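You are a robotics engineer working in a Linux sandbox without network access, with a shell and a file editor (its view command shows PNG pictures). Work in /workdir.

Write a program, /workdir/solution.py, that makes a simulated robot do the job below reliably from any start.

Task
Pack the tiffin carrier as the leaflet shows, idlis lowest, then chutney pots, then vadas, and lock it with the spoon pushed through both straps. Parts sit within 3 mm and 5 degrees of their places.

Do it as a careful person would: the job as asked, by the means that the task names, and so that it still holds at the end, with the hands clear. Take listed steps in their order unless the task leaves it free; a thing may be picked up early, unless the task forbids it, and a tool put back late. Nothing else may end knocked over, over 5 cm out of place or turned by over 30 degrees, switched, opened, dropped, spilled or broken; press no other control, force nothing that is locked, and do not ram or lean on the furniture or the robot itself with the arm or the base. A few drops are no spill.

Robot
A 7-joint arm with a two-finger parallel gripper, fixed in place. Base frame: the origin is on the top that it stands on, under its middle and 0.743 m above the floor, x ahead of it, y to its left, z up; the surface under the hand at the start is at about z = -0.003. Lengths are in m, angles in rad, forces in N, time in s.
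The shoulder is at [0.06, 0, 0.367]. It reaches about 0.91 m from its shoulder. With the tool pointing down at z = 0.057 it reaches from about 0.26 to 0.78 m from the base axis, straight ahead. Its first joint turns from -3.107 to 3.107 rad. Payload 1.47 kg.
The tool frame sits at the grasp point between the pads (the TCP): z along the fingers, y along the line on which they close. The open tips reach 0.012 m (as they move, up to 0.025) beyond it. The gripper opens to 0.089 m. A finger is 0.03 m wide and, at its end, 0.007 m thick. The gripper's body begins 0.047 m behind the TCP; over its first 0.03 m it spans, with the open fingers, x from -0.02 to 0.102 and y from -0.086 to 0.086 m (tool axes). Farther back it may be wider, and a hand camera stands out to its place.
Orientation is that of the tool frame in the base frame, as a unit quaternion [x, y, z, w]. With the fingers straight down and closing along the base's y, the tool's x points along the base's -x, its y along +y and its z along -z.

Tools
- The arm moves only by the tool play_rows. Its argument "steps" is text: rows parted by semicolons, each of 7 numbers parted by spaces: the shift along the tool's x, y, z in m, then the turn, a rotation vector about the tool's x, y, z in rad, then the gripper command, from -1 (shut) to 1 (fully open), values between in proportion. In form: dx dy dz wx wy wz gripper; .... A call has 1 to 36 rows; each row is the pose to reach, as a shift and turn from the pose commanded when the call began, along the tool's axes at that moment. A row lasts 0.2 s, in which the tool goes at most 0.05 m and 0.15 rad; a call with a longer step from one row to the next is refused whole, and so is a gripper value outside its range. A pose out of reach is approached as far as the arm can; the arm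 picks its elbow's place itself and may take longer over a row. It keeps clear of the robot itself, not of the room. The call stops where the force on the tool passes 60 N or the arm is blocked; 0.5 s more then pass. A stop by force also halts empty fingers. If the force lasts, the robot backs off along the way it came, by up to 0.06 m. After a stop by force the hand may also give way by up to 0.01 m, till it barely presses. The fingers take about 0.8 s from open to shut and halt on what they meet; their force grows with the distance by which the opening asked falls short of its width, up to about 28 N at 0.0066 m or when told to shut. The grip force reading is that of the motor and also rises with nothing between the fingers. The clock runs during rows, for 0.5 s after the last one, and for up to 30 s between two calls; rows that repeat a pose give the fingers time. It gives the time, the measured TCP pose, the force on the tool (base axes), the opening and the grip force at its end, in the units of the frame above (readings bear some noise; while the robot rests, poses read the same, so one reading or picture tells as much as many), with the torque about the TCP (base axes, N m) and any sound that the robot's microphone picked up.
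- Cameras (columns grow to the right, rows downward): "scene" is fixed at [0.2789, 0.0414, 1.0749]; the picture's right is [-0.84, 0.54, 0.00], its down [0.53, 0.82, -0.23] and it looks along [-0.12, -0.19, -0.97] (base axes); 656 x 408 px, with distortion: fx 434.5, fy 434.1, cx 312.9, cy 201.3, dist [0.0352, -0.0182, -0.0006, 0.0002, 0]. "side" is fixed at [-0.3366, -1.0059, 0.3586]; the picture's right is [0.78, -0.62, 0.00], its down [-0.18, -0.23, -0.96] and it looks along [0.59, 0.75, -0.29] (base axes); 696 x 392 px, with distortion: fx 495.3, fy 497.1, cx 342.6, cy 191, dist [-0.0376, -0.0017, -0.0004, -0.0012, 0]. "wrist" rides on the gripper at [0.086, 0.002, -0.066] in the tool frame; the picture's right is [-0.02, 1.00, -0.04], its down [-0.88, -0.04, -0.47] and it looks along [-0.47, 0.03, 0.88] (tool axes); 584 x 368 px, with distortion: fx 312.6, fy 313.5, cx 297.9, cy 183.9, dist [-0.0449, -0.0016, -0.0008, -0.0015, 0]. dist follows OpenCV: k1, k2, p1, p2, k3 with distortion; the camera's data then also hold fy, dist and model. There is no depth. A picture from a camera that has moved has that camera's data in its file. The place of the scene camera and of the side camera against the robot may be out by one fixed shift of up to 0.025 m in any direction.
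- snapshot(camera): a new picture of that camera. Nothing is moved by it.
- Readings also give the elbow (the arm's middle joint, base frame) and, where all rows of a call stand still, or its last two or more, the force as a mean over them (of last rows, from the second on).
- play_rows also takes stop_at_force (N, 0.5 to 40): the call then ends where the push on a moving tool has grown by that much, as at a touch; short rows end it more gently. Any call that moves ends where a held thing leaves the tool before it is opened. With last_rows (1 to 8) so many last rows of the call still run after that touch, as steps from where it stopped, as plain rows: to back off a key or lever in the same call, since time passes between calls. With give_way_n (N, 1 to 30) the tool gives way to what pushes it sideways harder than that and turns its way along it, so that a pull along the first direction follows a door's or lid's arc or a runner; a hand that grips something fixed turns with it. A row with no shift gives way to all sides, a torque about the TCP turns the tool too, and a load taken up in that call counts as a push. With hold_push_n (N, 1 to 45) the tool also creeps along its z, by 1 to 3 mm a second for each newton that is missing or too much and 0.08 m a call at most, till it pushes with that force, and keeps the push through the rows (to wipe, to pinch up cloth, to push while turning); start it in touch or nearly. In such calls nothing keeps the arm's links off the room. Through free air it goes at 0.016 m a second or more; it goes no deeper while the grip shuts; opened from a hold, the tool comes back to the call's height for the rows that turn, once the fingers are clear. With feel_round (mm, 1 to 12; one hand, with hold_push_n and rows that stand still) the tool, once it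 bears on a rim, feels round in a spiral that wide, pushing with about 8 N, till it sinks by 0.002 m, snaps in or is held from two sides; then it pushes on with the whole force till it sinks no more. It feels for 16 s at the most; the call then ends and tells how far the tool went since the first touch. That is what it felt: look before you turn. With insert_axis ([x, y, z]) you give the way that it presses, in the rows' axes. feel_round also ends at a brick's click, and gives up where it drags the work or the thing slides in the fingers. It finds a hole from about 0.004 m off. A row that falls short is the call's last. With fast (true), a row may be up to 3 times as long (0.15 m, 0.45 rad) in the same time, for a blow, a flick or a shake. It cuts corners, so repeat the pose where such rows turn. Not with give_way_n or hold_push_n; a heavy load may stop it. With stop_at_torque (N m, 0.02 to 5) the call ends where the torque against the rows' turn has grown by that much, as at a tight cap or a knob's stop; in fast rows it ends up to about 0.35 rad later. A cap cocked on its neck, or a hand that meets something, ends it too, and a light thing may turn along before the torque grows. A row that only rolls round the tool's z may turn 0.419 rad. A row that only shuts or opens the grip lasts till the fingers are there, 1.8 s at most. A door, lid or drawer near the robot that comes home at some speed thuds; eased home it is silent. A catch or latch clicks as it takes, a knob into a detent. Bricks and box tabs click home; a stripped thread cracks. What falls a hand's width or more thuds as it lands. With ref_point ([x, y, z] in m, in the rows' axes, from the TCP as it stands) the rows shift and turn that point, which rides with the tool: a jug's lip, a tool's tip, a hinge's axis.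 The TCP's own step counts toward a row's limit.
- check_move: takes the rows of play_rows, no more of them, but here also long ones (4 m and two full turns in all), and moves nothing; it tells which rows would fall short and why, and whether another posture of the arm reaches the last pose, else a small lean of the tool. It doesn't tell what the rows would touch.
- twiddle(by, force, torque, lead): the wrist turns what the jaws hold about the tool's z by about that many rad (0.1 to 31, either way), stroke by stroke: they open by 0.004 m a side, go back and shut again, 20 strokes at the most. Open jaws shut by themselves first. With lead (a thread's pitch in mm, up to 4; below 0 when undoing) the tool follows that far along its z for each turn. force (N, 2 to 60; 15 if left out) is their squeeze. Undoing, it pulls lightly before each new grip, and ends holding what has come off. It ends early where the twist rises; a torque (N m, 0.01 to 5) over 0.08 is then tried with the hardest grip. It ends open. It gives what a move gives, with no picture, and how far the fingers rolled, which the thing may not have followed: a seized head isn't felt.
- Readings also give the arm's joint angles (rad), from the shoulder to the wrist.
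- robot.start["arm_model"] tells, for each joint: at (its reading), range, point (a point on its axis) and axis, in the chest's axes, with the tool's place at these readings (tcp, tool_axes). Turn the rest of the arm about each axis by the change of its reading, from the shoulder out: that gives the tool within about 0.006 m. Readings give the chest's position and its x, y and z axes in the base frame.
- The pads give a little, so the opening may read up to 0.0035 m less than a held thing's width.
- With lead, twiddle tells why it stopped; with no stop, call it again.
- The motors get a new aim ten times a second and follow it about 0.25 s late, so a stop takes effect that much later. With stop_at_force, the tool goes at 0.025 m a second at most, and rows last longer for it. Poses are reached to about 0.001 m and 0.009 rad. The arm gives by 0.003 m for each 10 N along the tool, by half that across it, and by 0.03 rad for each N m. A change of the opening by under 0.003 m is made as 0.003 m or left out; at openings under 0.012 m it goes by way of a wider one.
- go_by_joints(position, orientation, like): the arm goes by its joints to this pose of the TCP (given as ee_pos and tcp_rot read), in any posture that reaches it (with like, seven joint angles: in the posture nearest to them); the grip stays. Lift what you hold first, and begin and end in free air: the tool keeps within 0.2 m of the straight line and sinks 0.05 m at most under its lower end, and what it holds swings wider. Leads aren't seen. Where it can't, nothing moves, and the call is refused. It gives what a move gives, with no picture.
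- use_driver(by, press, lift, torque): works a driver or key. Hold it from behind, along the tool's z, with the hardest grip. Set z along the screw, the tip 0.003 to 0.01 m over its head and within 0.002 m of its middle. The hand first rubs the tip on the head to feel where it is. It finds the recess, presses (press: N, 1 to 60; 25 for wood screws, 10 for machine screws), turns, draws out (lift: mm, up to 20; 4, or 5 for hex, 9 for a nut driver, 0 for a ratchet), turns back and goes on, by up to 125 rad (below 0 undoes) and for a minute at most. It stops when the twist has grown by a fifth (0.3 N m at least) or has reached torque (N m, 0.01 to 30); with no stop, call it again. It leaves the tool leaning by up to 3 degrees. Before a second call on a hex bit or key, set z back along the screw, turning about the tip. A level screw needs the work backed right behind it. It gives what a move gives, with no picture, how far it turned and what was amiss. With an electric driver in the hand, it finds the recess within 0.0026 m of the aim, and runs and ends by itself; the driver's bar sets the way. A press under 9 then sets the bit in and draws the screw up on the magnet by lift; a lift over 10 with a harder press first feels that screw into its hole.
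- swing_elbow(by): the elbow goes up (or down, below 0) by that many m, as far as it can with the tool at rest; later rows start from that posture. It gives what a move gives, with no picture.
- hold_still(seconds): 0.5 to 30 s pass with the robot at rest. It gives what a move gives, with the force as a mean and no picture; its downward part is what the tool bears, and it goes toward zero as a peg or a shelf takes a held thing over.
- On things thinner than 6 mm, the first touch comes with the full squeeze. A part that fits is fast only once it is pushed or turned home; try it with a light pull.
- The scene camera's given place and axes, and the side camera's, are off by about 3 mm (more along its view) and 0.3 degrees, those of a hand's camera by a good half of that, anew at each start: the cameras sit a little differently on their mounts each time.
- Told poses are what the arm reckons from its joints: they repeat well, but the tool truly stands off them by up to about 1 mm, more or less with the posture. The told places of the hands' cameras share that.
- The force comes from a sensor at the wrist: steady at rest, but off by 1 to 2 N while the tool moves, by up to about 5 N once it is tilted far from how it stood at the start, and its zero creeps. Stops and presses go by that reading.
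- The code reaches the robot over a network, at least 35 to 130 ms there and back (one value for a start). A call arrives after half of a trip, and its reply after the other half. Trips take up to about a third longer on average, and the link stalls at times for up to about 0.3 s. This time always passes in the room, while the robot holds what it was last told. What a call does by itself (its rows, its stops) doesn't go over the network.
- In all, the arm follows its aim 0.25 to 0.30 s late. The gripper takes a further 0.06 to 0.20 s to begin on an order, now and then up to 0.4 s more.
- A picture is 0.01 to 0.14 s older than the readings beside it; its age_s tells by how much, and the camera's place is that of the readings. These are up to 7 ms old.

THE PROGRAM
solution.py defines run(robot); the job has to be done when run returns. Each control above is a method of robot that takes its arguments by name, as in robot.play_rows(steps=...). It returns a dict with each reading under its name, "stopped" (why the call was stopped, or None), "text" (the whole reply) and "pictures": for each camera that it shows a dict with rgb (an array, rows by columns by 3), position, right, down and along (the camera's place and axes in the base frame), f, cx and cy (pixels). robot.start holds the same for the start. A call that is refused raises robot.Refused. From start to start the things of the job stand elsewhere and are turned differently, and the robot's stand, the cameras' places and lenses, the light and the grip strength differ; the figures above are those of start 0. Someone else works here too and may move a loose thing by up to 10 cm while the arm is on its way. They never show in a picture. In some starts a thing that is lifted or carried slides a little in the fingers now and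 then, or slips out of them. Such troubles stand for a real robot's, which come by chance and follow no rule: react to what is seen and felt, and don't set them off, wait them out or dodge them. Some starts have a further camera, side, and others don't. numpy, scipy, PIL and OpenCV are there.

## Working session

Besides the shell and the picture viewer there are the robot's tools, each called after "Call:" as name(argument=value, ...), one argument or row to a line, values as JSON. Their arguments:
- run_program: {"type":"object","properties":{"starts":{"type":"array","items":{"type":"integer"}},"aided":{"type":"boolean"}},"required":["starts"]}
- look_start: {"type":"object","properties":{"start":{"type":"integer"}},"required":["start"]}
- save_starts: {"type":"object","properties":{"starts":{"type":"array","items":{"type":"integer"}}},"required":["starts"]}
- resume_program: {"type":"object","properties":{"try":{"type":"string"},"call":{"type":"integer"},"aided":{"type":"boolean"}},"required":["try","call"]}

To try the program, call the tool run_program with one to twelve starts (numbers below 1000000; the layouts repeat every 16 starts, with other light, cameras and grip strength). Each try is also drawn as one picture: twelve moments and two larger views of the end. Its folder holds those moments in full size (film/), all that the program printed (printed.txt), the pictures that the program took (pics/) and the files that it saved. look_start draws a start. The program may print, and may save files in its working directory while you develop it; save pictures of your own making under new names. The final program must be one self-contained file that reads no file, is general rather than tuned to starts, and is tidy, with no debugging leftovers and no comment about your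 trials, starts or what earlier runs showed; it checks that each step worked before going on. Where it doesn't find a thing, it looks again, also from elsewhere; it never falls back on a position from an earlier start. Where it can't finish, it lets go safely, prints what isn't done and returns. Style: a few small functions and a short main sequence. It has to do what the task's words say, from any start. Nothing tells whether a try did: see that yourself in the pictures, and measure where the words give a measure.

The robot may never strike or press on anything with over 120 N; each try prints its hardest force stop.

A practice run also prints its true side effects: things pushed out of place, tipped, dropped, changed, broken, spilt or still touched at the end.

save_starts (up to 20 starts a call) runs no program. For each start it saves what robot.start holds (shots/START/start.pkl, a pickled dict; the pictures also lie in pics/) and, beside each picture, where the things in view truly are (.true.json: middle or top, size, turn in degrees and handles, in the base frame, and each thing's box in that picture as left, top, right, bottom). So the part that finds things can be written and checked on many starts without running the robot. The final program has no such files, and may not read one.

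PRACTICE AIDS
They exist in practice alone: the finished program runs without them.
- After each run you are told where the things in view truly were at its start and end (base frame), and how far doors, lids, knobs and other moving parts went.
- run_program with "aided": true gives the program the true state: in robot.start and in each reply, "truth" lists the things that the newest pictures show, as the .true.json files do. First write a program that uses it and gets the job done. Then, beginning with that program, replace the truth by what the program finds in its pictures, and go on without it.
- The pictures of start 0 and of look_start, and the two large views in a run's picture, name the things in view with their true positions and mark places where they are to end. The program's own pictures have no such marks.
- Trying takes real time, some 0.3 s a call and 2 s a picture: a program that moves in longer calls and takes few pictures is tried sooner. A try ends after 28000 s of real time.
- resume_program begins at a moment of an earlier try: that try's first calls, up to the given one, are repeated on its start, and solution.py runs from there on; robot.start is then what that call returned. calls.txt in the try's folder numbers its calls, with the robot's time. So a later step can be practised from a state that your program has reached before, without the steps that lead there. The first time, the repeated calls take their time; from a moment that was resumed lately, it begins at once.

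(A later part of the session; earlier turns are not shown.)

Call:
run_program(
  starts=[400,401,402,403,404,405,406,407,408,409,410,411],
)

```text
start 400: the program ran to its end; ended at 1893 s after 1300 calls; force stops 0; side effects: none; picture: runs/070_start400/film.png
truly, at the start (base frame, m): tiffin frame middle [0.207, -0.243, 0.09], turned 92.0 degrees; tiffin tin middle [0.211, -0.036, 0.025], turned 81.0 degrees; tiffin tin middle [0.359, -0.068, 0.025], turned 123.0 degrees; tiffin tin middle [0.236, 0.112, 0.025], turned 77.0 degrees; tiffin lid middle [0.391, 0.086, 0.016], turned -177.0 degrees; idli middle [0.349, -0.362, 0.007], turned 166.0 degrees; idli middle [0.176, -0.411, 0.012], turned -160.0 degrees; idli middle [0.126, -0.527, 0.012], turned -76.0 degrees; idli middle [0.274, -0.607, 0.012], turned -150.0 degrees; chutney pot middle [0.299, -0.531, 0.017], turned -64.0 degrees; chutney pot middle [0.236, -0.675, 0.017], turned -174.0 degrees; chutney pot middle [0.17, -0.63, 0.017], turned -138.0 degrees; vada middle [0.242, -0.453, 0.012], turned 174.0 degrees; vada middle [0.215, -0.548, 0.012], turned 16.0 degrees; vada middle [0.104, -0.608, 0.012], turned 32.0 degrees; tiffin handle middle [0.084, -0.494, 0.027], turned 67.0 degrees
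truly, at the end (base frame, m): tiffin frame middle [0.206, -0.242, 0.09], turned 92.0 degrees; tiffin tin middle [0.206, -0.243, 0.111], turned -5.0 degrees; tiffin tin middle [0.206, -0.243, 0.025], turned -74.0 degrees; tiffin tin middle [0.206, -0.243, 0.068], turned -21.0 degrees; tiffin lid middle [0.206, -0.242, 0.144], turned -86.0 degrees; idli middle [0.18, -0.219, 0.018], turned -161.0 degrees; idli middle [0.182, -0.268, 0.018], turned -7.0 degrees; idli middle [0.231, -0.217, 0.018], turned 21.0 degrees; idli middle [0.232, -0.267, 0.018], turned -152.0 degrees; chutney pot middle [0.222, -0.213, 0.066], turned 64.0 degrees; chutney pot middle [0.225, -0.272, 0.066], turned -172.0 degrees; chutney pot middle [0.173, -0.244, 0.066], turned -57.0 degrees; vada middle [0.173, -0.244, 0.104], turned -114.0 degrees; vada middle [0.224, -0.271, 0.104], turned 28.0 degrees; vada middle [0.222, -0.214, 0.104], turned 179.0 degrees; tiffin handle middle [0.206, -0.243, 0.186], turned 92.0 degrees
Starting over with the spoon: the spoon does not get to the strap

start 401: the program ran to its end; ended at 1803 s after 1152 calls; force stops 0; side effects: none; picture: runs/070_start401/film.png
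truly, at the start (base frame, m): tiffin frame middle [0.334, -0.259, 0.076], turned -5.0 degrees; tiffin tin middle [0.37, -0.448, 0.019], turned -136.0 degrees; tiffin tin middle [0.203, -0.617, 0.019], turned -42.0 degrees; tiffin tin middle [0.339, -0.594, 0.019], turned -38.0 degrees; tiffin lid middle [0.2, -0.474, 0.011], turned 67.0 degrees; idli middle [0.29, 0.081, 0.006], turned -177.0 degrees; idli middle [0.275, -0.051, 0.006], turned 174.0 degrees; idli middle [0.423, -0.034, 0.006], turned -45.0 degrees; idli middle [0.414, -0.11, 0.006], turned 72.0 degrees; chutney pot middle [0.328, -0.095, 0.011], turned 73.0 degrees; chutney pot middle [0.359, -0.019, 0.011], turned -125.0 degrees; chutney pot middle [0.4, 0.02, 0.011], turned -38.0 degrees; vada middle [0.358, 0.085, 0.006], turned 170.0 degrees; vada middle [0.291, 0.02, 0.006], turned 2.0 degrees; vada middle [0.434, 0.086, 0.006], turned 26.0 degrees; tiffin handle middle [0.053, -0.477, 0.016], turned 75.0 degrees
truly, at the end (base frame, m): tiffin frame middle [0.334, -0.259, 0.076], turned -5.0 degrees; tiffin tin middle [0.335, -0.259, 0.019], turned -61.0 degrees; tiffin tin middle [0.335, -0.26, 0.094], turned -7.0 degrees; tiffin tin middle [0.335, -0.26, 0.056], turned -4.0 degrees; tiffin lid middle [0.334, -0.259, 0.123], turned 91.0 degrees; idli middle [0.31, -0.279, 0.012], turned 117.0 degrees; idli middle [0.355, -0.282, 0.012], turned -86.0 degrees; idli middle [0.359, -0.24, 0.012], turned 10.0 degrees; idli middle [0.315, -0.235, 0.012], turned -89.0 degrees; chutney pot middle [0.337, -0.23, 0.054], turned 167.0 degrees; chutney pot middle [0.358, -0.276, 0.054], turned 0.0 degrees; chutney pot middle [0.309, -0.272, 0.054], turned -59.0 degrees; vada middle [0.308, -0.272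, 0.087], turned 110.0 degrees; vada middle [0.358, -0.277, 0.087], turned 76.0 degrees; vada middle [0.337, -0.231, 0.087], turned 70.0 degrees; tiffin handle middle [0.335, -0.259, 0.159], turned 175.0 degrees

start 402: the program ran to its end; ended at 2130 s after 1431 calls; force stops 0; side effects: none; picture: runs/070_start402/film.png
truly, at the start (base frame, m): tiffin frame middle [0.315, -0.267, 0.092], turned 104.0 degrees; tiffin tin middle [0.229, 0.056, 0.028], turned -62.0 degrees; tiffin tin middle [0.408, -0.076, 0.028], turned -132.0 degrees; tiffin tin middle [0.376, 0.063, 0.028], turned -75.0 degrees; tiffin lid middle [0.242, -0.087, 0.018], turned 130.0 degrees; idli middle [0.466, -0.363, 0.015], turned -125.0 degrees; idli middle [0.522, -0.436, 0.015], turned -130.0 degrees; idli middle [0.531, -0.502, 0.015], turned -10.0 degrees; idli middle [0.583, -0.536, 0.015], turned -160.0 degrees; chutney pot middle [0.469, -0.498, 0.02], turned -10.0 degrees; chutney pot middle [0.367, -0.514, 0.02], turned 51.0 degrees; chutney pot middle [0.425, -0.424, 0.02], turned 104.0 degrees; vada middle [0.336, -0.444, 0.015], turned 136.0 degrees; vada middle [0.408, -0.594, 0.015], turned -164.0 degrees; vada middle [0.499, -0.555, 0.015], turned 173.0 degrees; tiffin handle middle [0.257, -0.656, 0.026], turned -94.0 degrees
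truly, at the end (base frame, m): tiffin frame middle [0.315, -0.267, 0.092], turned 104.0 degrees; tiffin tin middle [0.315, -0.266, 0.113], turned -80.0 degrees; tiffin tin middle [0.314, -0.266, 0.028], turned -118.0 degrees; tiffin tin middle [0.314, -0.265, 0.071], turned 130.0 degrees; tiffin lid middle [0.316, -0.267, 0.146], turned 114.0 degrees; idli middle [0.333, -0.236, 0.021], turned 37.0 degrees; idli middle [0.285, -0.249, 0.021], turned -26.0 degrees; idli middle [0.296, -0.296, 0.021], turned -166.0 degrees; idli middle [0.345, -0.285, 0.021], turned 180.0 degrees; chutney pot middle [0.336, -0.29, 0.069], turned -21.0 degrees; chutney pot middle [0.282, -0.274, 0.069], turned 125.0 degrees; chutney pot middle [0.323, -0.235, 0.069], turned -118.0 degrees; vada middle [0.283, -0.275, 0.106], turned -149.0 degrees; vada middle [0.338, -0.291, 0.106], turned -151.0 degrees; vada middle [0.324, -0.234, 0.106], turned -63.0 degrees; tiffin handle middle [0.314, -0.268, 0.187], turned -76.0 degrees
Starting over with the tin: it slipped out of the fingers
Starting over with the idli: the idli slipped out of the fingers
Starting over with the handle: it slipped out of the fingers

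start 403: the simulator could not run this start; take another

start 404: the program ran to its end; ended at 1818 s after 1186 calls; force stops 0; side effects: none; picture: runs/070_start404/film.png
truly, at the start (base frame, m): tiffin frame middle [0.365, -0.23, 0.079], turned 37.0 degrees; tiffin tin middle [0.359, 0.023, 0.019], turned 73.0 degrees; tiffin tin middle [0.222, 0.004, 0.019], turned 7.0 degrees; tiffin tin middle [0.341, 0.155, 0.019], turned -83.0 degrees; tiffin lid middle [0.204, 0.136, 0.01], turned 125.0 degrees; idli middle [0.463, -0.587, 0.006], turned -28.0 degrees; idli middle [0.379, -0.392, 0.006], turned -90.0 degrees; idli middle [0.477, -0.504, 0.006], turned -144.0 degrees; idli middle [0.329, -0.471, 0.006], turned 117.0 degrees; chutney pot middle [0.39, -0.563, 0.011], turned 156.0 degrees; chutney pot middle [0.466, -0.431, 0.011], turned -61.0 degrees; chutney pot middle [0.398, -0.472, 0.011], turned -91.0 degrees; vada middle [0.431, -0.373, 0.006], turned -12.0 degrees; vada middle [0.329, -0.589, 0.006], turned -151.0 degrees; vada middle [0.321, -0.412, 0.006], turned -30.0 degrees; tiffin handle middle [0.272, -0.5, 0.02], turned -83.0 degrees
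truly, at the end (base frame, m): tiffin frame middle [0.365, -0.23, 0.079], turned 36.0 degrees; tiffin tin middle [0.366, -0.23, 0.058], turned 1.0 degrees; tiffin tin middle [0.365, -0.231, 0.098], turned -57.0 degrees; tiffin tin middle [0.365, -0.23, 0.019], turned 173.0 degrees; tiffin lid middle [0.364, -0.232, 0.129], turned 61.0 degrees; idli middle [0.37, -0.197, 0.012], turned 117.0 degrees; idli middle [0.332, -0.225, 0.012], turned 141.0 degrees; idli middle [0.397, -0.235, 0.012], turned -112.0 degrees; idli middle [0.359, -0.262, 0.012], turned 78.0 degrees; chutney pot middle [0.353, -0.258, 0.056], turned 97.0 degrees; chutney pot middle [0.347, -0.206, 0.056], turned -70.0 degrees; chutney pot middle [0.395, -0.227, 0.056], turned -20.0 degrees; vada middle [0.348, -0.206, 0.091], turned 14.0 degrees; vada middle [0.352, -0.258, 0.091], turned 154.0 degrees; vada middle [0.395, -0.226, 0.091], turned 92.0 degrees; tiffin handle middle [0.365, -0.23, 0.167], turned 36.0 degrees
Starting over with the idli: the idli is not where it was

start 405: the program ran to its end; ended at 2021 s after 1247 calls; force stops 0; side effects: none; picture: runs/070_start405/film.png
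truly, at the start (base frame, m): tiffin frame middle [0.247, 0.013, 0.09], turned -174.0 degrees; tiffin tin middle [0.159, 0.361, 0.025], turned 156.0 degrees; tiffin tin middle [0.184, 0.216, 0.025], turned -79.0 degrees; tiffin tin middle [0.316, 0.374, 0.025], turned 59.0 degrees; tiffin lid middle [0.328, 0.223, 0.015], turned 124.0 degrees; idli middle [0.391, 0.019, 0.007], turned 109.0 degrees; idli middle [0.416, -0.323, 0.012], turned -36.0 degrees; idli middle [0.302, -0.17, 0.012], turned -135.0 degrees; idli middle [0.243, -0.176, 0.012], turned -143.0 degrees; chutney pot middle [0.373, -0.161, 0.017], turned 26.0 degrees; chutney pot middle [0.341, -0.228, 0.017], turned 77.0 degrees; chutney pot middle [0.339, -0.313, 0.017], turned 34.0 degrees; vada middle [0.275, -0.326, 0.012], turned -20.0 degrees; vada middle [0.412, -0.251, 0.012], turned 140.0 degrees; vada middle [0.257, -0.244, 0.012], turned -111.0 degrees; tiffin handle middle [0.2, -0.269, 0.027], turned 105.0 degrees
truly, at the end (base frame, m): tiffin frame middle [0.247, 0.014, 0.09], turned -149.0 degrees; tiffin tin middle [0.247, 0.014, 0.111], turned 126.0 degrees; tiffin tin middle [0.247, 0.014, 0.068], turned -86.0 degrees; tiffin tin middle [0.245, 0.015, 0.026], turned 31.0 degrees; tiffin lid middle [0.247, 0.014, 0.144], turned 115.0 degrees; idli middle [0.28, 0.007, 0.018], turned 160.0 degrees; idli middle [0.255, 0.048, 0.018], turned 85.0 degrees; idli middle [0.212, 0.022, 0.018], turned -104.0 degrees; idli middle [0.239, -0.021, 0.018], turned -22.0 degrees; chutney pot middle [0.213, 0.014, 0.066], turned -164.0 degrees; chutney pot middle [0.264, -0.014, 0.066], turned 58.0 degrees; chutney pot middle [0.263, 0.043, 0.066], turned -109.0 degrees; vada middle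 [0.215, 0.013, 0.103], turned 22.0 degrees; vada middle [0.263, 0.043, 0.103], turned -143.0 degrees; vada middle [0.264, -0.015, 0.103], turned 15.0 degrees; tiffin handle middle [0.248, 0.013, 0.185], turned -148.0 degrees
Starting over with the vada: the vada is not where it was

start 406: the program ran to its end; ended at 2202 s after 1549 calls; force stops 0; side effects: none; picture: runs/070_start406/film.png
truly, at the start (base frame, m): tiffin frame middle [0.3, -0.345, 0.079], turned -178.0 degrees; tiffin tin middle [0.336, -0.131, 0.02], turned 166.0 degrees; tiffin tin middle [0.195, -0.128, 0.02], turned -32.0 degrees; tiffin tin middle [0.339, 0.004, 0.02], turned -179.0 degrees; tiffin lid middle [0.208, 0.013, 0.011], turned 134.0 degrees; idli middle [0.331, -0.537, 0.008], turned 56.0 degrees; idli middle [0.339, -0.59, 0.008], turned 79.0 degrees; idli middle [0.197, -0.616, 0.008], turned 86.0 degrees; idli middle [0.213, -0.537, 0.008], turned 161.0 degrees; chutney pot middle [0.282, -0.617, 0.012], turned 33.0 degrees; chutney pot middle [0.338, -0.663, 0.012], turned -26.0 degrees; chutney pot middle [0.359, -0.717, 0.012], turned -155.0 degrees; vada middle [0.369, -0.456, 0.004], turned -111.0 degrees; vada middle [0.2, -0.725, 0.008], turned 109.0 degrees; vada middle [0.275, -0.682, 0.008], turned 161.0 degrees; tiffin handle middle [-0.008, -0.66, 0.018], turned -82.0 degrees
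truly, at the end (base frame, m): tiffin frame middle [0.312, -0.355, 0.079], turned -179.0 degrees; tiffin tin middle [0.314, -0.355, 0.02], turned 87.0 degrees; tiffin tin middle [0.312, -0.355, 0.097], turned -71.0 degrees; tiffin tin middle [0.313, -0.355, 0.059], turned 71.0 degrees; tiffin lid middle [0.312, -0.356, 0.127], turned 165.0 degrees; idli middle [0.29, -0.333, 0.013], turned -63.0 degrees; idli middle [0.335, -0.331, 0.013], turned -169.0 degrees; idli middle [0.336, -0.378, 0.013], turned 136.0 degrees; idli middle [0.29, -0.377, 0.013], turned 86.0 degrees; chutney pot middle [0.338, -0.37, 0.057], turned 88.0 degrees; chutney pot middle [0.312, -0.324, 0.057], turned -50.0 degrees; chutney pot middle [0.287, -0.371, 0.057], turned 125.0 degrees; vada middle [0.312, -0.326, 0.091], turned -86.0 degrees; vada middle [0.286, -0.37, 0.091], turned 70.0 degrees; vada middle [0.338, -0.37, 0.091], turned -144.0 degrees; tiffin handle middle [0.313, -0.355, 0.164], turned 0.0 degrees
Starting over with the vada: the vada is not between the fingers
Starting over with the vada: the vada is not between the fingers

start 407: the program ran to its end; ended at 1693 s after 1082 calls; force stops 0; side effects: none; picture: runs/070_start407/film.png
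truly, at the start (base frame, m): tiffin frame middle [0.495, -0.213, 0.08], turned -164.0 degrees; tiffin tin middle [0.825, -0.075, 0.022], turned -11.0 degrees; tiffin tin middle [0.693, -0.097, 0.022], turned -73.0 degrees; tiffin tin middle [0.847, -0.224, 0.022], turned -32.0 degrees; tiffin lid middle [0.695, -0.23, 0.013], turned -137.0 degrees; idli middle [0.415, -0.355, 0.005], turned 1.0 degrees; idli middle [0.218, -0.244, 0.009], turned -106.0 degrees; idli middle [0.189, -0.375, 0.009], turned -142.0 degrees; idli middle [0.302, -0.22, 0.009], turned 1.0 degrees; chutney pot middle [0.27, -0.357, 0.014], turned -86.0 degrees; chutney pot middle [0.278, -0.287, 0.014], turned -123.0 degrees; chutney pot middle [0.2, -0.296, 0.014], turned 93.0 degrees; vada middle [0.114, -0.372, 0.009], turned -114.0 degrees; vada middle [0.129, -0.231, 0.009], turned -100.0 degrees; vada middle [0.134, -0.291, 0.009], turned 11.0 degrees; tiffin handle middle [0.205, -0.177, 0.023], turned 3.0 degrees
truly, at the end (base frame, m): tiffin frame middle [0.495, -0.213, 0.08], turned -164.0 degrees; tiffin tin middle [0.495, -0.214, 0.06], turned 44.0 degrees; tiffin tin middle [0.496, -0.213, 0.021], turned -87.0 degrees; tiffin tin middle [0.496, -0.213, 0.099], turned -35.0 degrees; tiffin lid middle [0.496, -0.213, 0.129], turned -135.0 degrees; idli middle [0.481, -0.24, 0.015], turned -133.0 degrees; idli middle [0.468, -0.198, 0.015], turned -45.0 degrees; idli middle [0.524, -0.229, 0.015], turned -36.0 degrees; idli middle [0.512, -0.185, 0.015], turned -127.0 degrees; chutney pot middle [0.475, -0.235, 0.058], turned 106.0 degrees; chutney pot middle [0.525, -0.221, 0.058], turned 47.0 degrees; chutney pot middle [0.487, -0.186, 0.058], turned -96.0 degrees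; vada middle [0.488, -0.184, 0.092], turned 172.0 degrees; vada middle [0.525, -0.22, 0.092], turned -130.0 degrees; vada middle [0.475, -0.235, 0.092], turned 92.0 degrees; tiffin handle middle [0.495, -0.212, 0.166], turned 16.0 degrees

start 408: the program ran to its end; ended at 1715 s after 1086 calls; force stops 0; side effects: none; picture: runs/070_start408/film.png
truly, at the start (base frame, m): tiffin frame middle [0.3, -0.216, 0.077], turned 77.0 degrees; tiffin tin middle [0.375, 0.052, 0.02], turned -25.0 degrees; tiffin tin middle [0.241, 0.027, 0.02], turned -40.0 degrees; tiffin tin middle [0.347, 0.183, 0.02], turned -30.0 degrees; tiffin lid middle [0.214, 0.179, 0.012], turned -38.0 degrees; idli middle [0.427, -0.193, 0.004], turned -156.0 degrees; idli middle [0.458, -0.431, 0.008], turned 177.0 degrees; idli middle [0.34, -0.521, 0.008], turned -64.0 degrees; idli middle [0.444, -0.556, 0.008], turned 66.0 degrees; chutney pot middle [0.4, -0.452, 0.013], turned 57.0 degrees; chutney pot middle [0.322, -0.377, 0.013], turned 79.0 degrees; chutney pot middle [0.468, -0.493, 0.013], turned -31.0 degrees; vada middle [0.396, -0.262, 0.004], turned -91.0 degrees; vada middle [0.338, -0.451, 0.008], turned -129.0 degrees; vada middle [0.39, -0.545, 0.008], turned -116.0 degrees; tiffin handle middle [0.276, -0.467, 0.022], turned 90.0 degrees
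truly, at the end (base frame, m): tiffin frame middle [0.3, -0.216, 0.077], turned 77.0 degrees; tiffin tin middle [0.3, -0.216, 0.058], turned -27.0 degrees; tiffin tin middle [0.3, -0.216, 0.095], turned -53.0 degrees; tiffin tin middle [0.301, -0.216, 0.02], turned -104.0 degrees; tiffin lid middle [0.301, -0.217, 0.125], turned -131.0 degrees; idli middle [0.275, -0.231, 0.014], turned -50.0 degrees; idli middle [0.326, -0.199, 0.014], turned -122.0 degrees; idli middle [0.316, -0.242, 0.014], turned -72.0 degrees; idli middle [0.284, -0.19, 0.014], turned -63.0 degrees; chutney pot middle [0.319, -0.195, 0.056], turned 154.0 degrees; chutney pot middle [0.273, -0.209, 0.056], turned 121.0 degrees; chutney pot middle [0.308, -0.243, 0.056], turned -64.0 degrees; vada middle [0.272, -0.208, 0.089], turned -34.0 degrees; vada middle [0.321, -0.195, 0.089], turned -12.0 degrees; vada middle [0.308, -0.243, 0.089], turned -139.0 degrees; tiffin handle middle [0.3, -0.216, 0.161], turned 76.0 degrees

start 409: the program ran to its end; ended at 1920 s after 1309 calls; force stops 0; side effects: none; picture: runs/070_start409/film.png
truly, at the start (base frame, m): tiffin frame middle [0.343, -0.365, 0.081], turned 130.0 degrees; tiffin tin middle [0.253, -0.614, 0.025], turned -70.0 degrees; tiffin tin middle [0.422, -0.743, 0.025], turned 160.0 degrees; tiffin tin middle [0.418, -0.602, 0.025], turned 132.0 degrees; tiffin lid middle [0.292, -0.758, 0.017], turned 60.0 degrees; idli middle [0.313, -0.068, 0.013], turned -102.0 degrees; idli middle [0.358, 0.014, 0.013], turned 68.0 degrees; idli middle [0.43, -0.114, 0.013], turned -106.0 degrees; idli middle [0.432, -0.179, 0.013], turned 152.0 degrees; chutney pot middle [0.444, -0.061, 0.017], turned -46.0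 degrees; chutney pot middle [0.456, 0.009, 0.017], turned 38.0 degrees; chutney pot middle [0.29, -0.169, 0.017], turned -154.0 degrees; vada middle [0.346, -0.162, 0.013], turned 69.0 degrees; vada middle [0.368, -0.073, 0.013], turned -106.0 degrees; vada middle [0.294, 0.006, 0.013], turned -153.0 degrees; tiffin handle middle [0.13, -0.638, 0.022], turned 91.0 degrees
truly, at the end (base frame, m): tiffin frame middle [0.344, -0.365, 0.081], turned 129.0 degrees; tiffin tin middle [0.343, -0.363, 0.025], turned -51.0 degrees; tiffin tin middle [0.343, -0.365, 0.099], turned -141.0 degrees; tiffin tin middle [0.343, -0.364, 0.062], turned 142.0 degrees; tiffin lid middle [0.343, -0.365, 0.127], turned 88.0 degrees; idli middle [0.34, -0.395, 0.018], turned 121.0 degrees; idli middle [0.346, -0.334, 0.018], turned 27.0 degrees; idli middle [0.374, -0.367, 0.018], turned 138.0 degrees; idli middle [0.312, -0.36, 0.018], turned 21.0 degrees; chutney pot middle [0.339, -0.335, 0.06], turned -18.0 degrees; chutney pot middle [0.37, -0.375, 0.06], turned -96.0 degrees; chutney pot middle [0.322, -0.382, 0.06], turned 39.0 degrees; vada middle [0.339, -0.337, 0.092], turned 97.0 degrees; vada middle [0.37, -0.375, 0.092], turned 32.0 degrees; vada middle [0.32, -0.383, 0.092], turned 170.0 degrees; tiffin handle middle [0.344, -0.365, 0.163], turned 128.0 degrees

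start 410: the program ran to its end; ended at 1742 s after 1193 calls; force stops 0; side effects: none; picture: runs/070_start410/film.png
truly, at the start (base frame, m): tiffin frame middle [0.377, -0.276, 0.078], turned -77.0 degrees; tiffin tin middle [0.196, 0.11, 0.021], turned 72.0 degrees; tiffin tin middle [0.22, -0.027, 0.021], turned -27.0 degrees; tiffin tin middle [0.326, 0.149, 0.021], turned 16.0 degrees; tiffin lid middle [0.364, -0.009, 0.012], turned 149.0 degrees; idli middle [0.502, -0.407, 0.008], turned 64.0 degrees; idli middle [0.38, -0.413, 0.008], turned -162.0 degrees; idli middle [0.492, -0.533, 0.008], turned 5.0 degrees; idli middle [0.344, -0.513, 0.008], turned -172.0 degrees; chutney pot middle [0.432, -0.501, 0.013], turned 65.0 degrees; chutney pot middle [0.439, -0.583, 0.013], turned 56.0 degrees; chutney pot middle [0.352, -0.617, 0.013], turned 37.0 degrees; vada middle [0.445, -0.435, 0.008], turned -94.0 degrees; vada middle [0.506, -0.476, 0.008], turned -31.0 degrees; vada middle [0.498, -0.61, 0.008], turned -149.0 degrees; tiffin handle middle [0.18, -0.546, 0.018], turned -95.0 degrees
truly, at the end (base frame, m): tiffin frame middle [0.377, -0.277, 0.078], turned -77.0 degrees; tiffin tin middle [0.377, -0.276, 0.059], turned 26.0 degrees; tiffin tin middle [0.377, -0.276, 0.097], turned -22.0 degrees; tiffin tin middle [0.376, -0.277, 0.02], turned -140.0 degrees; tiffin lid middle [0.377, -0.276, 0.126], turned -128.0 degrees; idli middle [0.359, -0.303, 0.014], turned -109.0 degrees; idli middle [0.35, -0.26, 0.014], turned -123.0 degrees; idli middle [0.392, -0.25, 0.014], turned -177.0 degrees; idli middle [0.403, -0.293, 0.014], turned -164.0 degrees; chutney pot middle [0.385, -0.247, 0.057], turned -157.0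 degrees; chutney pot middle [0.347, -0.284, 0.057], turned 127.0 degrees; chutney pot middle [0.397, -0.298, 0.057], turned 42.0 degrees; vada middle [0.386, -0.248, 0.09], turned 39.0 degrees; vada middle [0.348, -0.283, 0.09], turned -12.0 degrees; vada middle [0.397, -0.298, 0.09], turned -112.0 degrees; tiffin handle middle [0.378, -0.276, 0.163], turned -77.0 degrees
Starting over with the tin: the tin is not where it was

start 411: the program ran to its end; ended at 1840 s after 1154 calls; force stops 0; side effects: none; picture: runs/070_start411/film.png
truly, at the start (base frame, m): tiffin frame middle [0.295, 0.092, 0.085], turned 140.0 degrees; tiffin tin middle [0.359, 0.344, 0.024], turned -1.0 degrees; tiffin tin middle [0.21, 0.348, 0.024], turned 171.0 degrees; tiffin tin middle [0.362, 0.497, 0.024], turned 74.0 degrees; tiffin lid middle [0.207, 0.499, 0.015], turned -85.0 degrees; idli middle [0.258, -0.305, 0.011], turned -105.0 degrees; idli middle [0.383, -0.184, 0.011], turned 110.0 degrees; idli middle [0.266, -0.134, 0.011], turned -64.0 degrees; idli middle [0.407, -0.243, 0.011], turned -98.0 degrees; chutney pot middle [0.406, -0.117, 0.016], turned 121.0 degrees; chutney pot middle [0.258, -0.21, 0.016], turned 79.0 degrees; chutney pot middle [0.386, -0.318, 0.016], turned 112.0 degrees; vada middle [0.321, -0.15, 0.011], turned -13.0 degrees; vada middle [0.329, -0.212, 0.011], turned 119.0 degrees; vada middle [0.324, -0.273, 0.011], turned 158.0 degrees; tiffin handle middle [0.206, -0.208, 0.026], turned 88.0 degrees
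truly, at the end (base frame, m): tiffin frame middle [0.295, 0.092, 0.085], turned 140.0 degrees; tiffin tin middle [0.295, 0.092, 0.064], turned -122.0 degrees; tiffin tin middle [0.295, 0.092, 0.105], turned 151.0 degrees; tiffin tin middle [0.296, 0.092, 0.024], turned 153.0 degrees; tiffin lid middle [0.295, 0.092, 0.136], turned -134.0 degrees; idli middle [0.262, 0.089, 0.017], turned -110.0 degrees; idli middle [0.293, 0.124, 0.017], turned 14.0 degrees; idli middle [0.299, 0.058, 0.017], turned 66.0 degrees; idli middle [0.329, 0.095, 0.017], turned 67.0 degrees; chutney pot middle [0.284, 0.121, 0.062], turned 20.0 degrees; chutney pot middle [0.274, 0.068, 0.062], turned 169.0 degrees; chutney pot middle [0.326, 0.086, 0.062], turned 128.0 degrees; vada middle [0.274, 0.068, 0.098], turned 67.0 degrees; vada middle [0.284, 0.121, 0.098], turned 134.0 degrees; vada middle [0.325, 0.087, 0.098], turned 63.0 degrees; tiffin handle middle [0.295, 0.092, 0.175], turned 140.0 degrees
Starting over with the idli: the idli is not where it was
```

```bash
cd /workdir && cp solution.py final_070.py && cp -r src src_070 && cat fin2 && ./fin2 <<'EOF'
400 92 206 -242 90 206 -243 111 206 -243 25 206 -243 68 206 -242 144 180 -219 182 -268 231 -217 232 -267 222 -213 225 -272 173 -244 173 -244 224 -271 222 -214 206 -243 186 92
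401 -5 334 -259 76 335 -259 19 335 -260 94 335 -260 56 334 -259 123 310 -279 355 -282 359 -240 315 -235 337 -230 358 -276 309 -272 308 -272 358 -277 337 -231 335 -259 159 175
402 104 315 -267 92 315 -266 113 314 -266 28 314 -265 71 316 -267 146 333 -236 285 -249 296 -296 345 -285 336 -290 282 -274 323 -235 283 -275 338 -291 324 -234 314 -268 187 -76
404 36 365 -230 79 366 -230 58 365 -231 98 365 -230 19 364 -232 129 370 -197 332 -225 397 -235 359 -262 353 -258 347 -206 395 -227 348 -206 352 -258 395 -226 365 -230 167 36
405 -149 247 14 90 247 14 111 247 14 68 245 15 26 247 14 144 280 7 255 48 212 22 239 -21 213 14 264 -14 263 43 215 13 263 43 264 -15 248 13 185 -148
406 -179 312 -355 79 314 -355 20 312 -355 97 313 -355 59 312 -356 127 290 -333 335 -331 336 -378 290 -377 338 -370 312 -324 287 -371 312 -326 286 -370 338 -370 313 -355 164 0
407 -164 495 -213 80 495 -214 60 496 -213 21 496 -213 99 496 -213 129 481 -240 468 -198 524 -229 512 -185 475 -235 525 -221 487 -186 488 -184 525 -220 475 -235 495 -212 166 16
408 77 300 -216 77 300 -216 58 300 -216 95 301 -216 20 301 -217 125 275 -231 326 -199 316 -242 284 -190 319 -195 273 -209 308 -243 272 -208 321 -195 308 -243 300 -216 161 76
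409 129 344 -365 81 343 -363 25 343 -365 99 343 -364 62 343 -365 127 340 -395 346 -334 374 -367 312 -360 339 -335 370 -375 322 -382 339 -337 370 -375 320 -383 344 -365 163 128
410 -77 377 -277 78 377 -276 59 377 -276 97 376 -277 20 377 -276 126 359 -303 350 -260 392 -250 403 -293 385 -247 347 -284 397 -298 386 -248 348 -283 397 -298 378 -276 163 -77
411 140 295 92 85 295 92 64 295 92 105 296 92 24 295 92 136 262 89 293 124 299 58 329 95 284 121 274 68 326 86 274 68 284 121 325 87 295 92 175 140
EOF
./ends 070
```

```text
#!/usr/bin/env python3
# stdin: start yaw | frame xyz, 3 tins xyz, lid xyz, 4 idlis xy, 3 pots xy, 3 vadas xy, handle xyz + yaw (mm)
import sys,numpy as np
u=lambda a:np.array([np.cos(np.radians(a)),np.sin(np.radians(a))])
for l in sys.stdin:
    v=np.array(l.split(),float); n,yaw=v[:2]; F=v[2:5]; T=v[5:14].reshape(3,3); lid=v[14:17]; food=v[17:37].reshape(10,2); H=v[37:41]
    s=(H[2]-T[:,2].min())/(176.5-26.5); best=None
    for y in (yaw,yaw+180):
        E=[min(np.linalg.norm(G-F[:2]-r*s*u(a+y),axis=1)) for G,r,A in ((food[:4],33,(45,135,225,315)),(food[4:7],31,(30,150,270)),(food[7:],31,(30,150,270))) for a in A]
        if best is None or sum(E)<sum(best): best=E
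    d=lambda p:np.linalg.norm(p[...,:2]-F[:2],axis=-1)
    print('%d s%.2f tins %.1f idli %.1f pot %.1f vada %.1f lid %.1f handle %.1f/%d°'%(n,s,d(T).max(),max(best[:4]),max(best[4:7]),max(best[7:]),d(lid),d(H),(H[3]-yaw+90)%180-90),'z',np.round((np.r_[np.sort(T[:,2]),lid[2],H[2]]-F[2])/s+87.5).astype(int))
400 s1.07 tins 1.0 idli 1.2 pot 2.2 vada 1.4 lid 0.0 handle 1.0/0° z [ 27  67 107 138 177]
401 s0.93 tins 1.4 idli 1.6 pot 1.4 vada 1.4 lid 0.0 handle 1.0/0° z [ 26  66 107 138 176]
402 s1.06 tins 2.2 idli 1.4 pot 1.9 vada 1.4 lid 1.0 handle 1.4/0° z [ 27  68 107 138 177]
404 s0.99 tins 1.0 idli 0.9 pot 0.7 vada 1.2 lid 2.2 handle 0.0/0° z [ 27  66 107 138 177]
405 s1.06 tins 2.2 idli 1.7 pot 1.3 vada 1.0 lid 0.0 handle 1.4/1° z [ 27  67 107 138 177]
406 s0.96 tins 2.0 idli 1.6 pot 1.3 vada 0.9 lid 1.0 handle 1.0/-1° z [ 26  67 106 138 176]
407 s0.97 tins 1.0 idli 1.7 pot 1.8 vada 1.3 lid 1.0 handle 1.0/0° z [ 26  67 107 138 176]
408 s0.94 tins 1.0 idli 1.9 pot 1.5 vada 1.5 lid 1.4 handle 0.0/-1° z [ 27  67 107 139 177]
409 s0.92 tins 2.2 idli 2.6 pot 1.9 vada 1.8 lid 1.0 handle 0.0/-1° z [ 27  67 107 138 177]
410 s0.95 tins 1.0 idli 1.7 pot 1.9 vada 0.8 lid 1.0 handle 1.4/0° z [ 27  68 107 138 177]
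411 s1.01 tins 1.0 idli 1.4 pot 0.9 vada 0.9 lid 0.0 handle 0.0/0° z [ 27  67 107 138 177]
```

View /tmp/m.png

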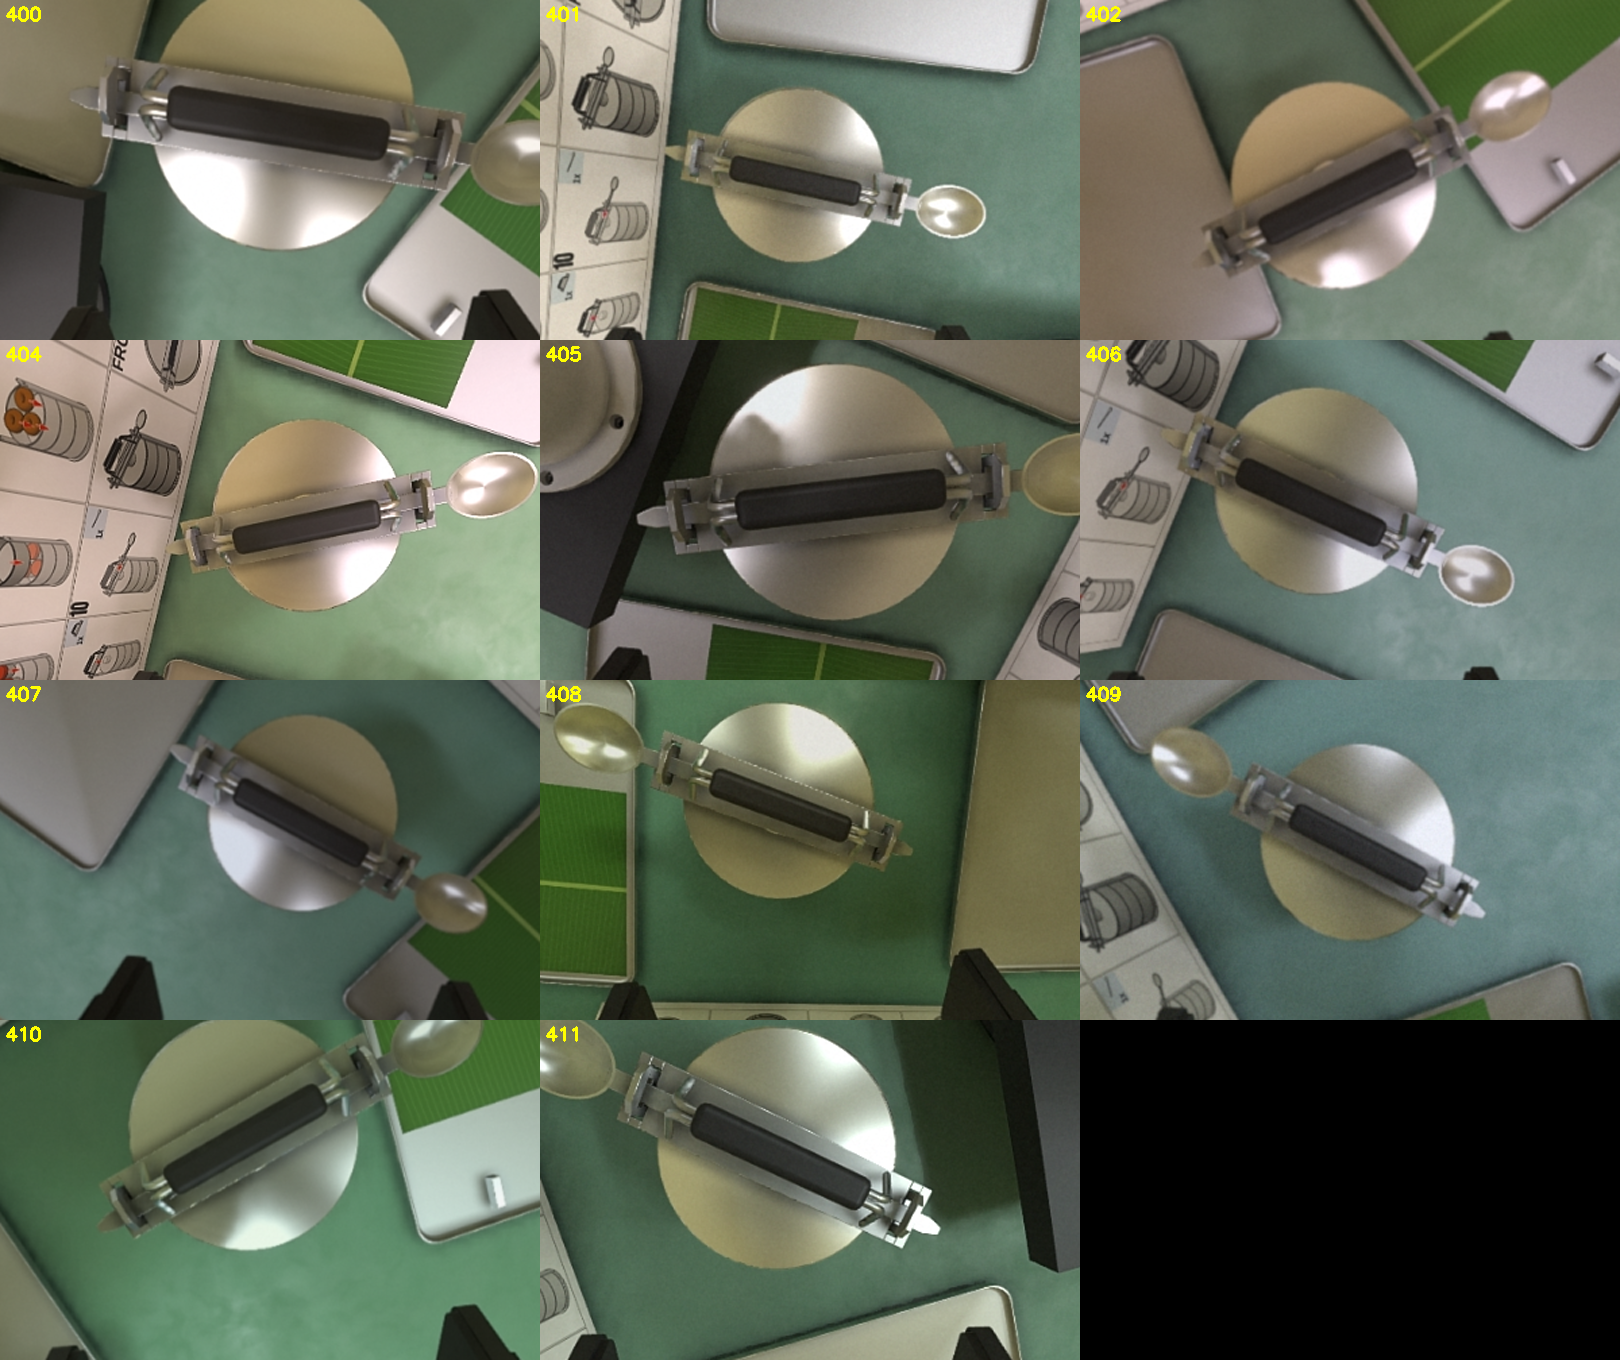

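```bash
cd /workdir && cat cs snaps | head -60; wc -l runs/070_start406/calls.txt; cat runs/070_start406/printed.txt; ls runs/070_start406/pics | wc -l; ls src; wc -l src/*
```

```text
#!/usr/bin/env python3
# cs RUN_startN [from to]: calls between snapshots, compressed
import sys,itertools
L=[l.split() for l in open(f'/workdir/runs/{sys.argv[1]}/calls.txt') if l[0].isdigit()]
a,b=map(int,(sys.argv[2:] or (0,9999))); seg=[]; out=[]
for l in L:
    if l[3]=='snapshot':
        if a<int(l[0])<=b: out.append(''.join(k+(str(n) if (n:=len(list(g)))>1 else '') for k,g in itertools.groupby(seg))+'@'+l[0])
        seg=[]
    else: seg.append(l[3][0])
print(' '.join(out))
#!/usr/bin/env python3
# snaps RUN_startN call...: montage of the pictures of these snapshot calls (clean builds) -> /tmp/m.png
import sys,glob,cv2,numpy as np,json
d='/workdir/runs/'+sys.argv[1]; C=[int(l.split()[0]) for l in open(d+'/calls.txt') if 'snapshot' in l]
F=sorted(glob.glob(d+'/pics/*wrist.png'),key=lambda s:int(s.split('/')[-1].split('_')[0]))[1:]; T=[]
for c in map(int,sys.argv[2:]):
    f=F[C.index(c)]; im=cv2.resize(cv2.imread(f),(380,240)); cv2.putText(im,str(c),(5,20),0,.6,(0,255,255),2); T.append(im); print(c,np.round(json.load(open(f[:-3]+'json'))['position'],3))
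T+=[T[0]*0]*(-len(T)%3)
cv2.imwrite('/tmp/m.png',np.vstack([np.hstack(T[i:i+3]) for i in range(0,len(T),3)]))
1549 runs/070_start406/calls.txt
Starting over with the vada: the vada is not between the fingers
Starting over with the vada: the vada is not between the fingers
210
aided1.py
bench.py
dbg.py
exp.py
motion.py
shapes.py
task.py
vision.py
  134 src/aided1.py
  222 src/bench.py
   67 src/dbg.py
    7 src/exp.py
  354 src/motion.py
  113 src/shapes.py
  627 src/task.py
  304 src/vision.py
 1828 total
```

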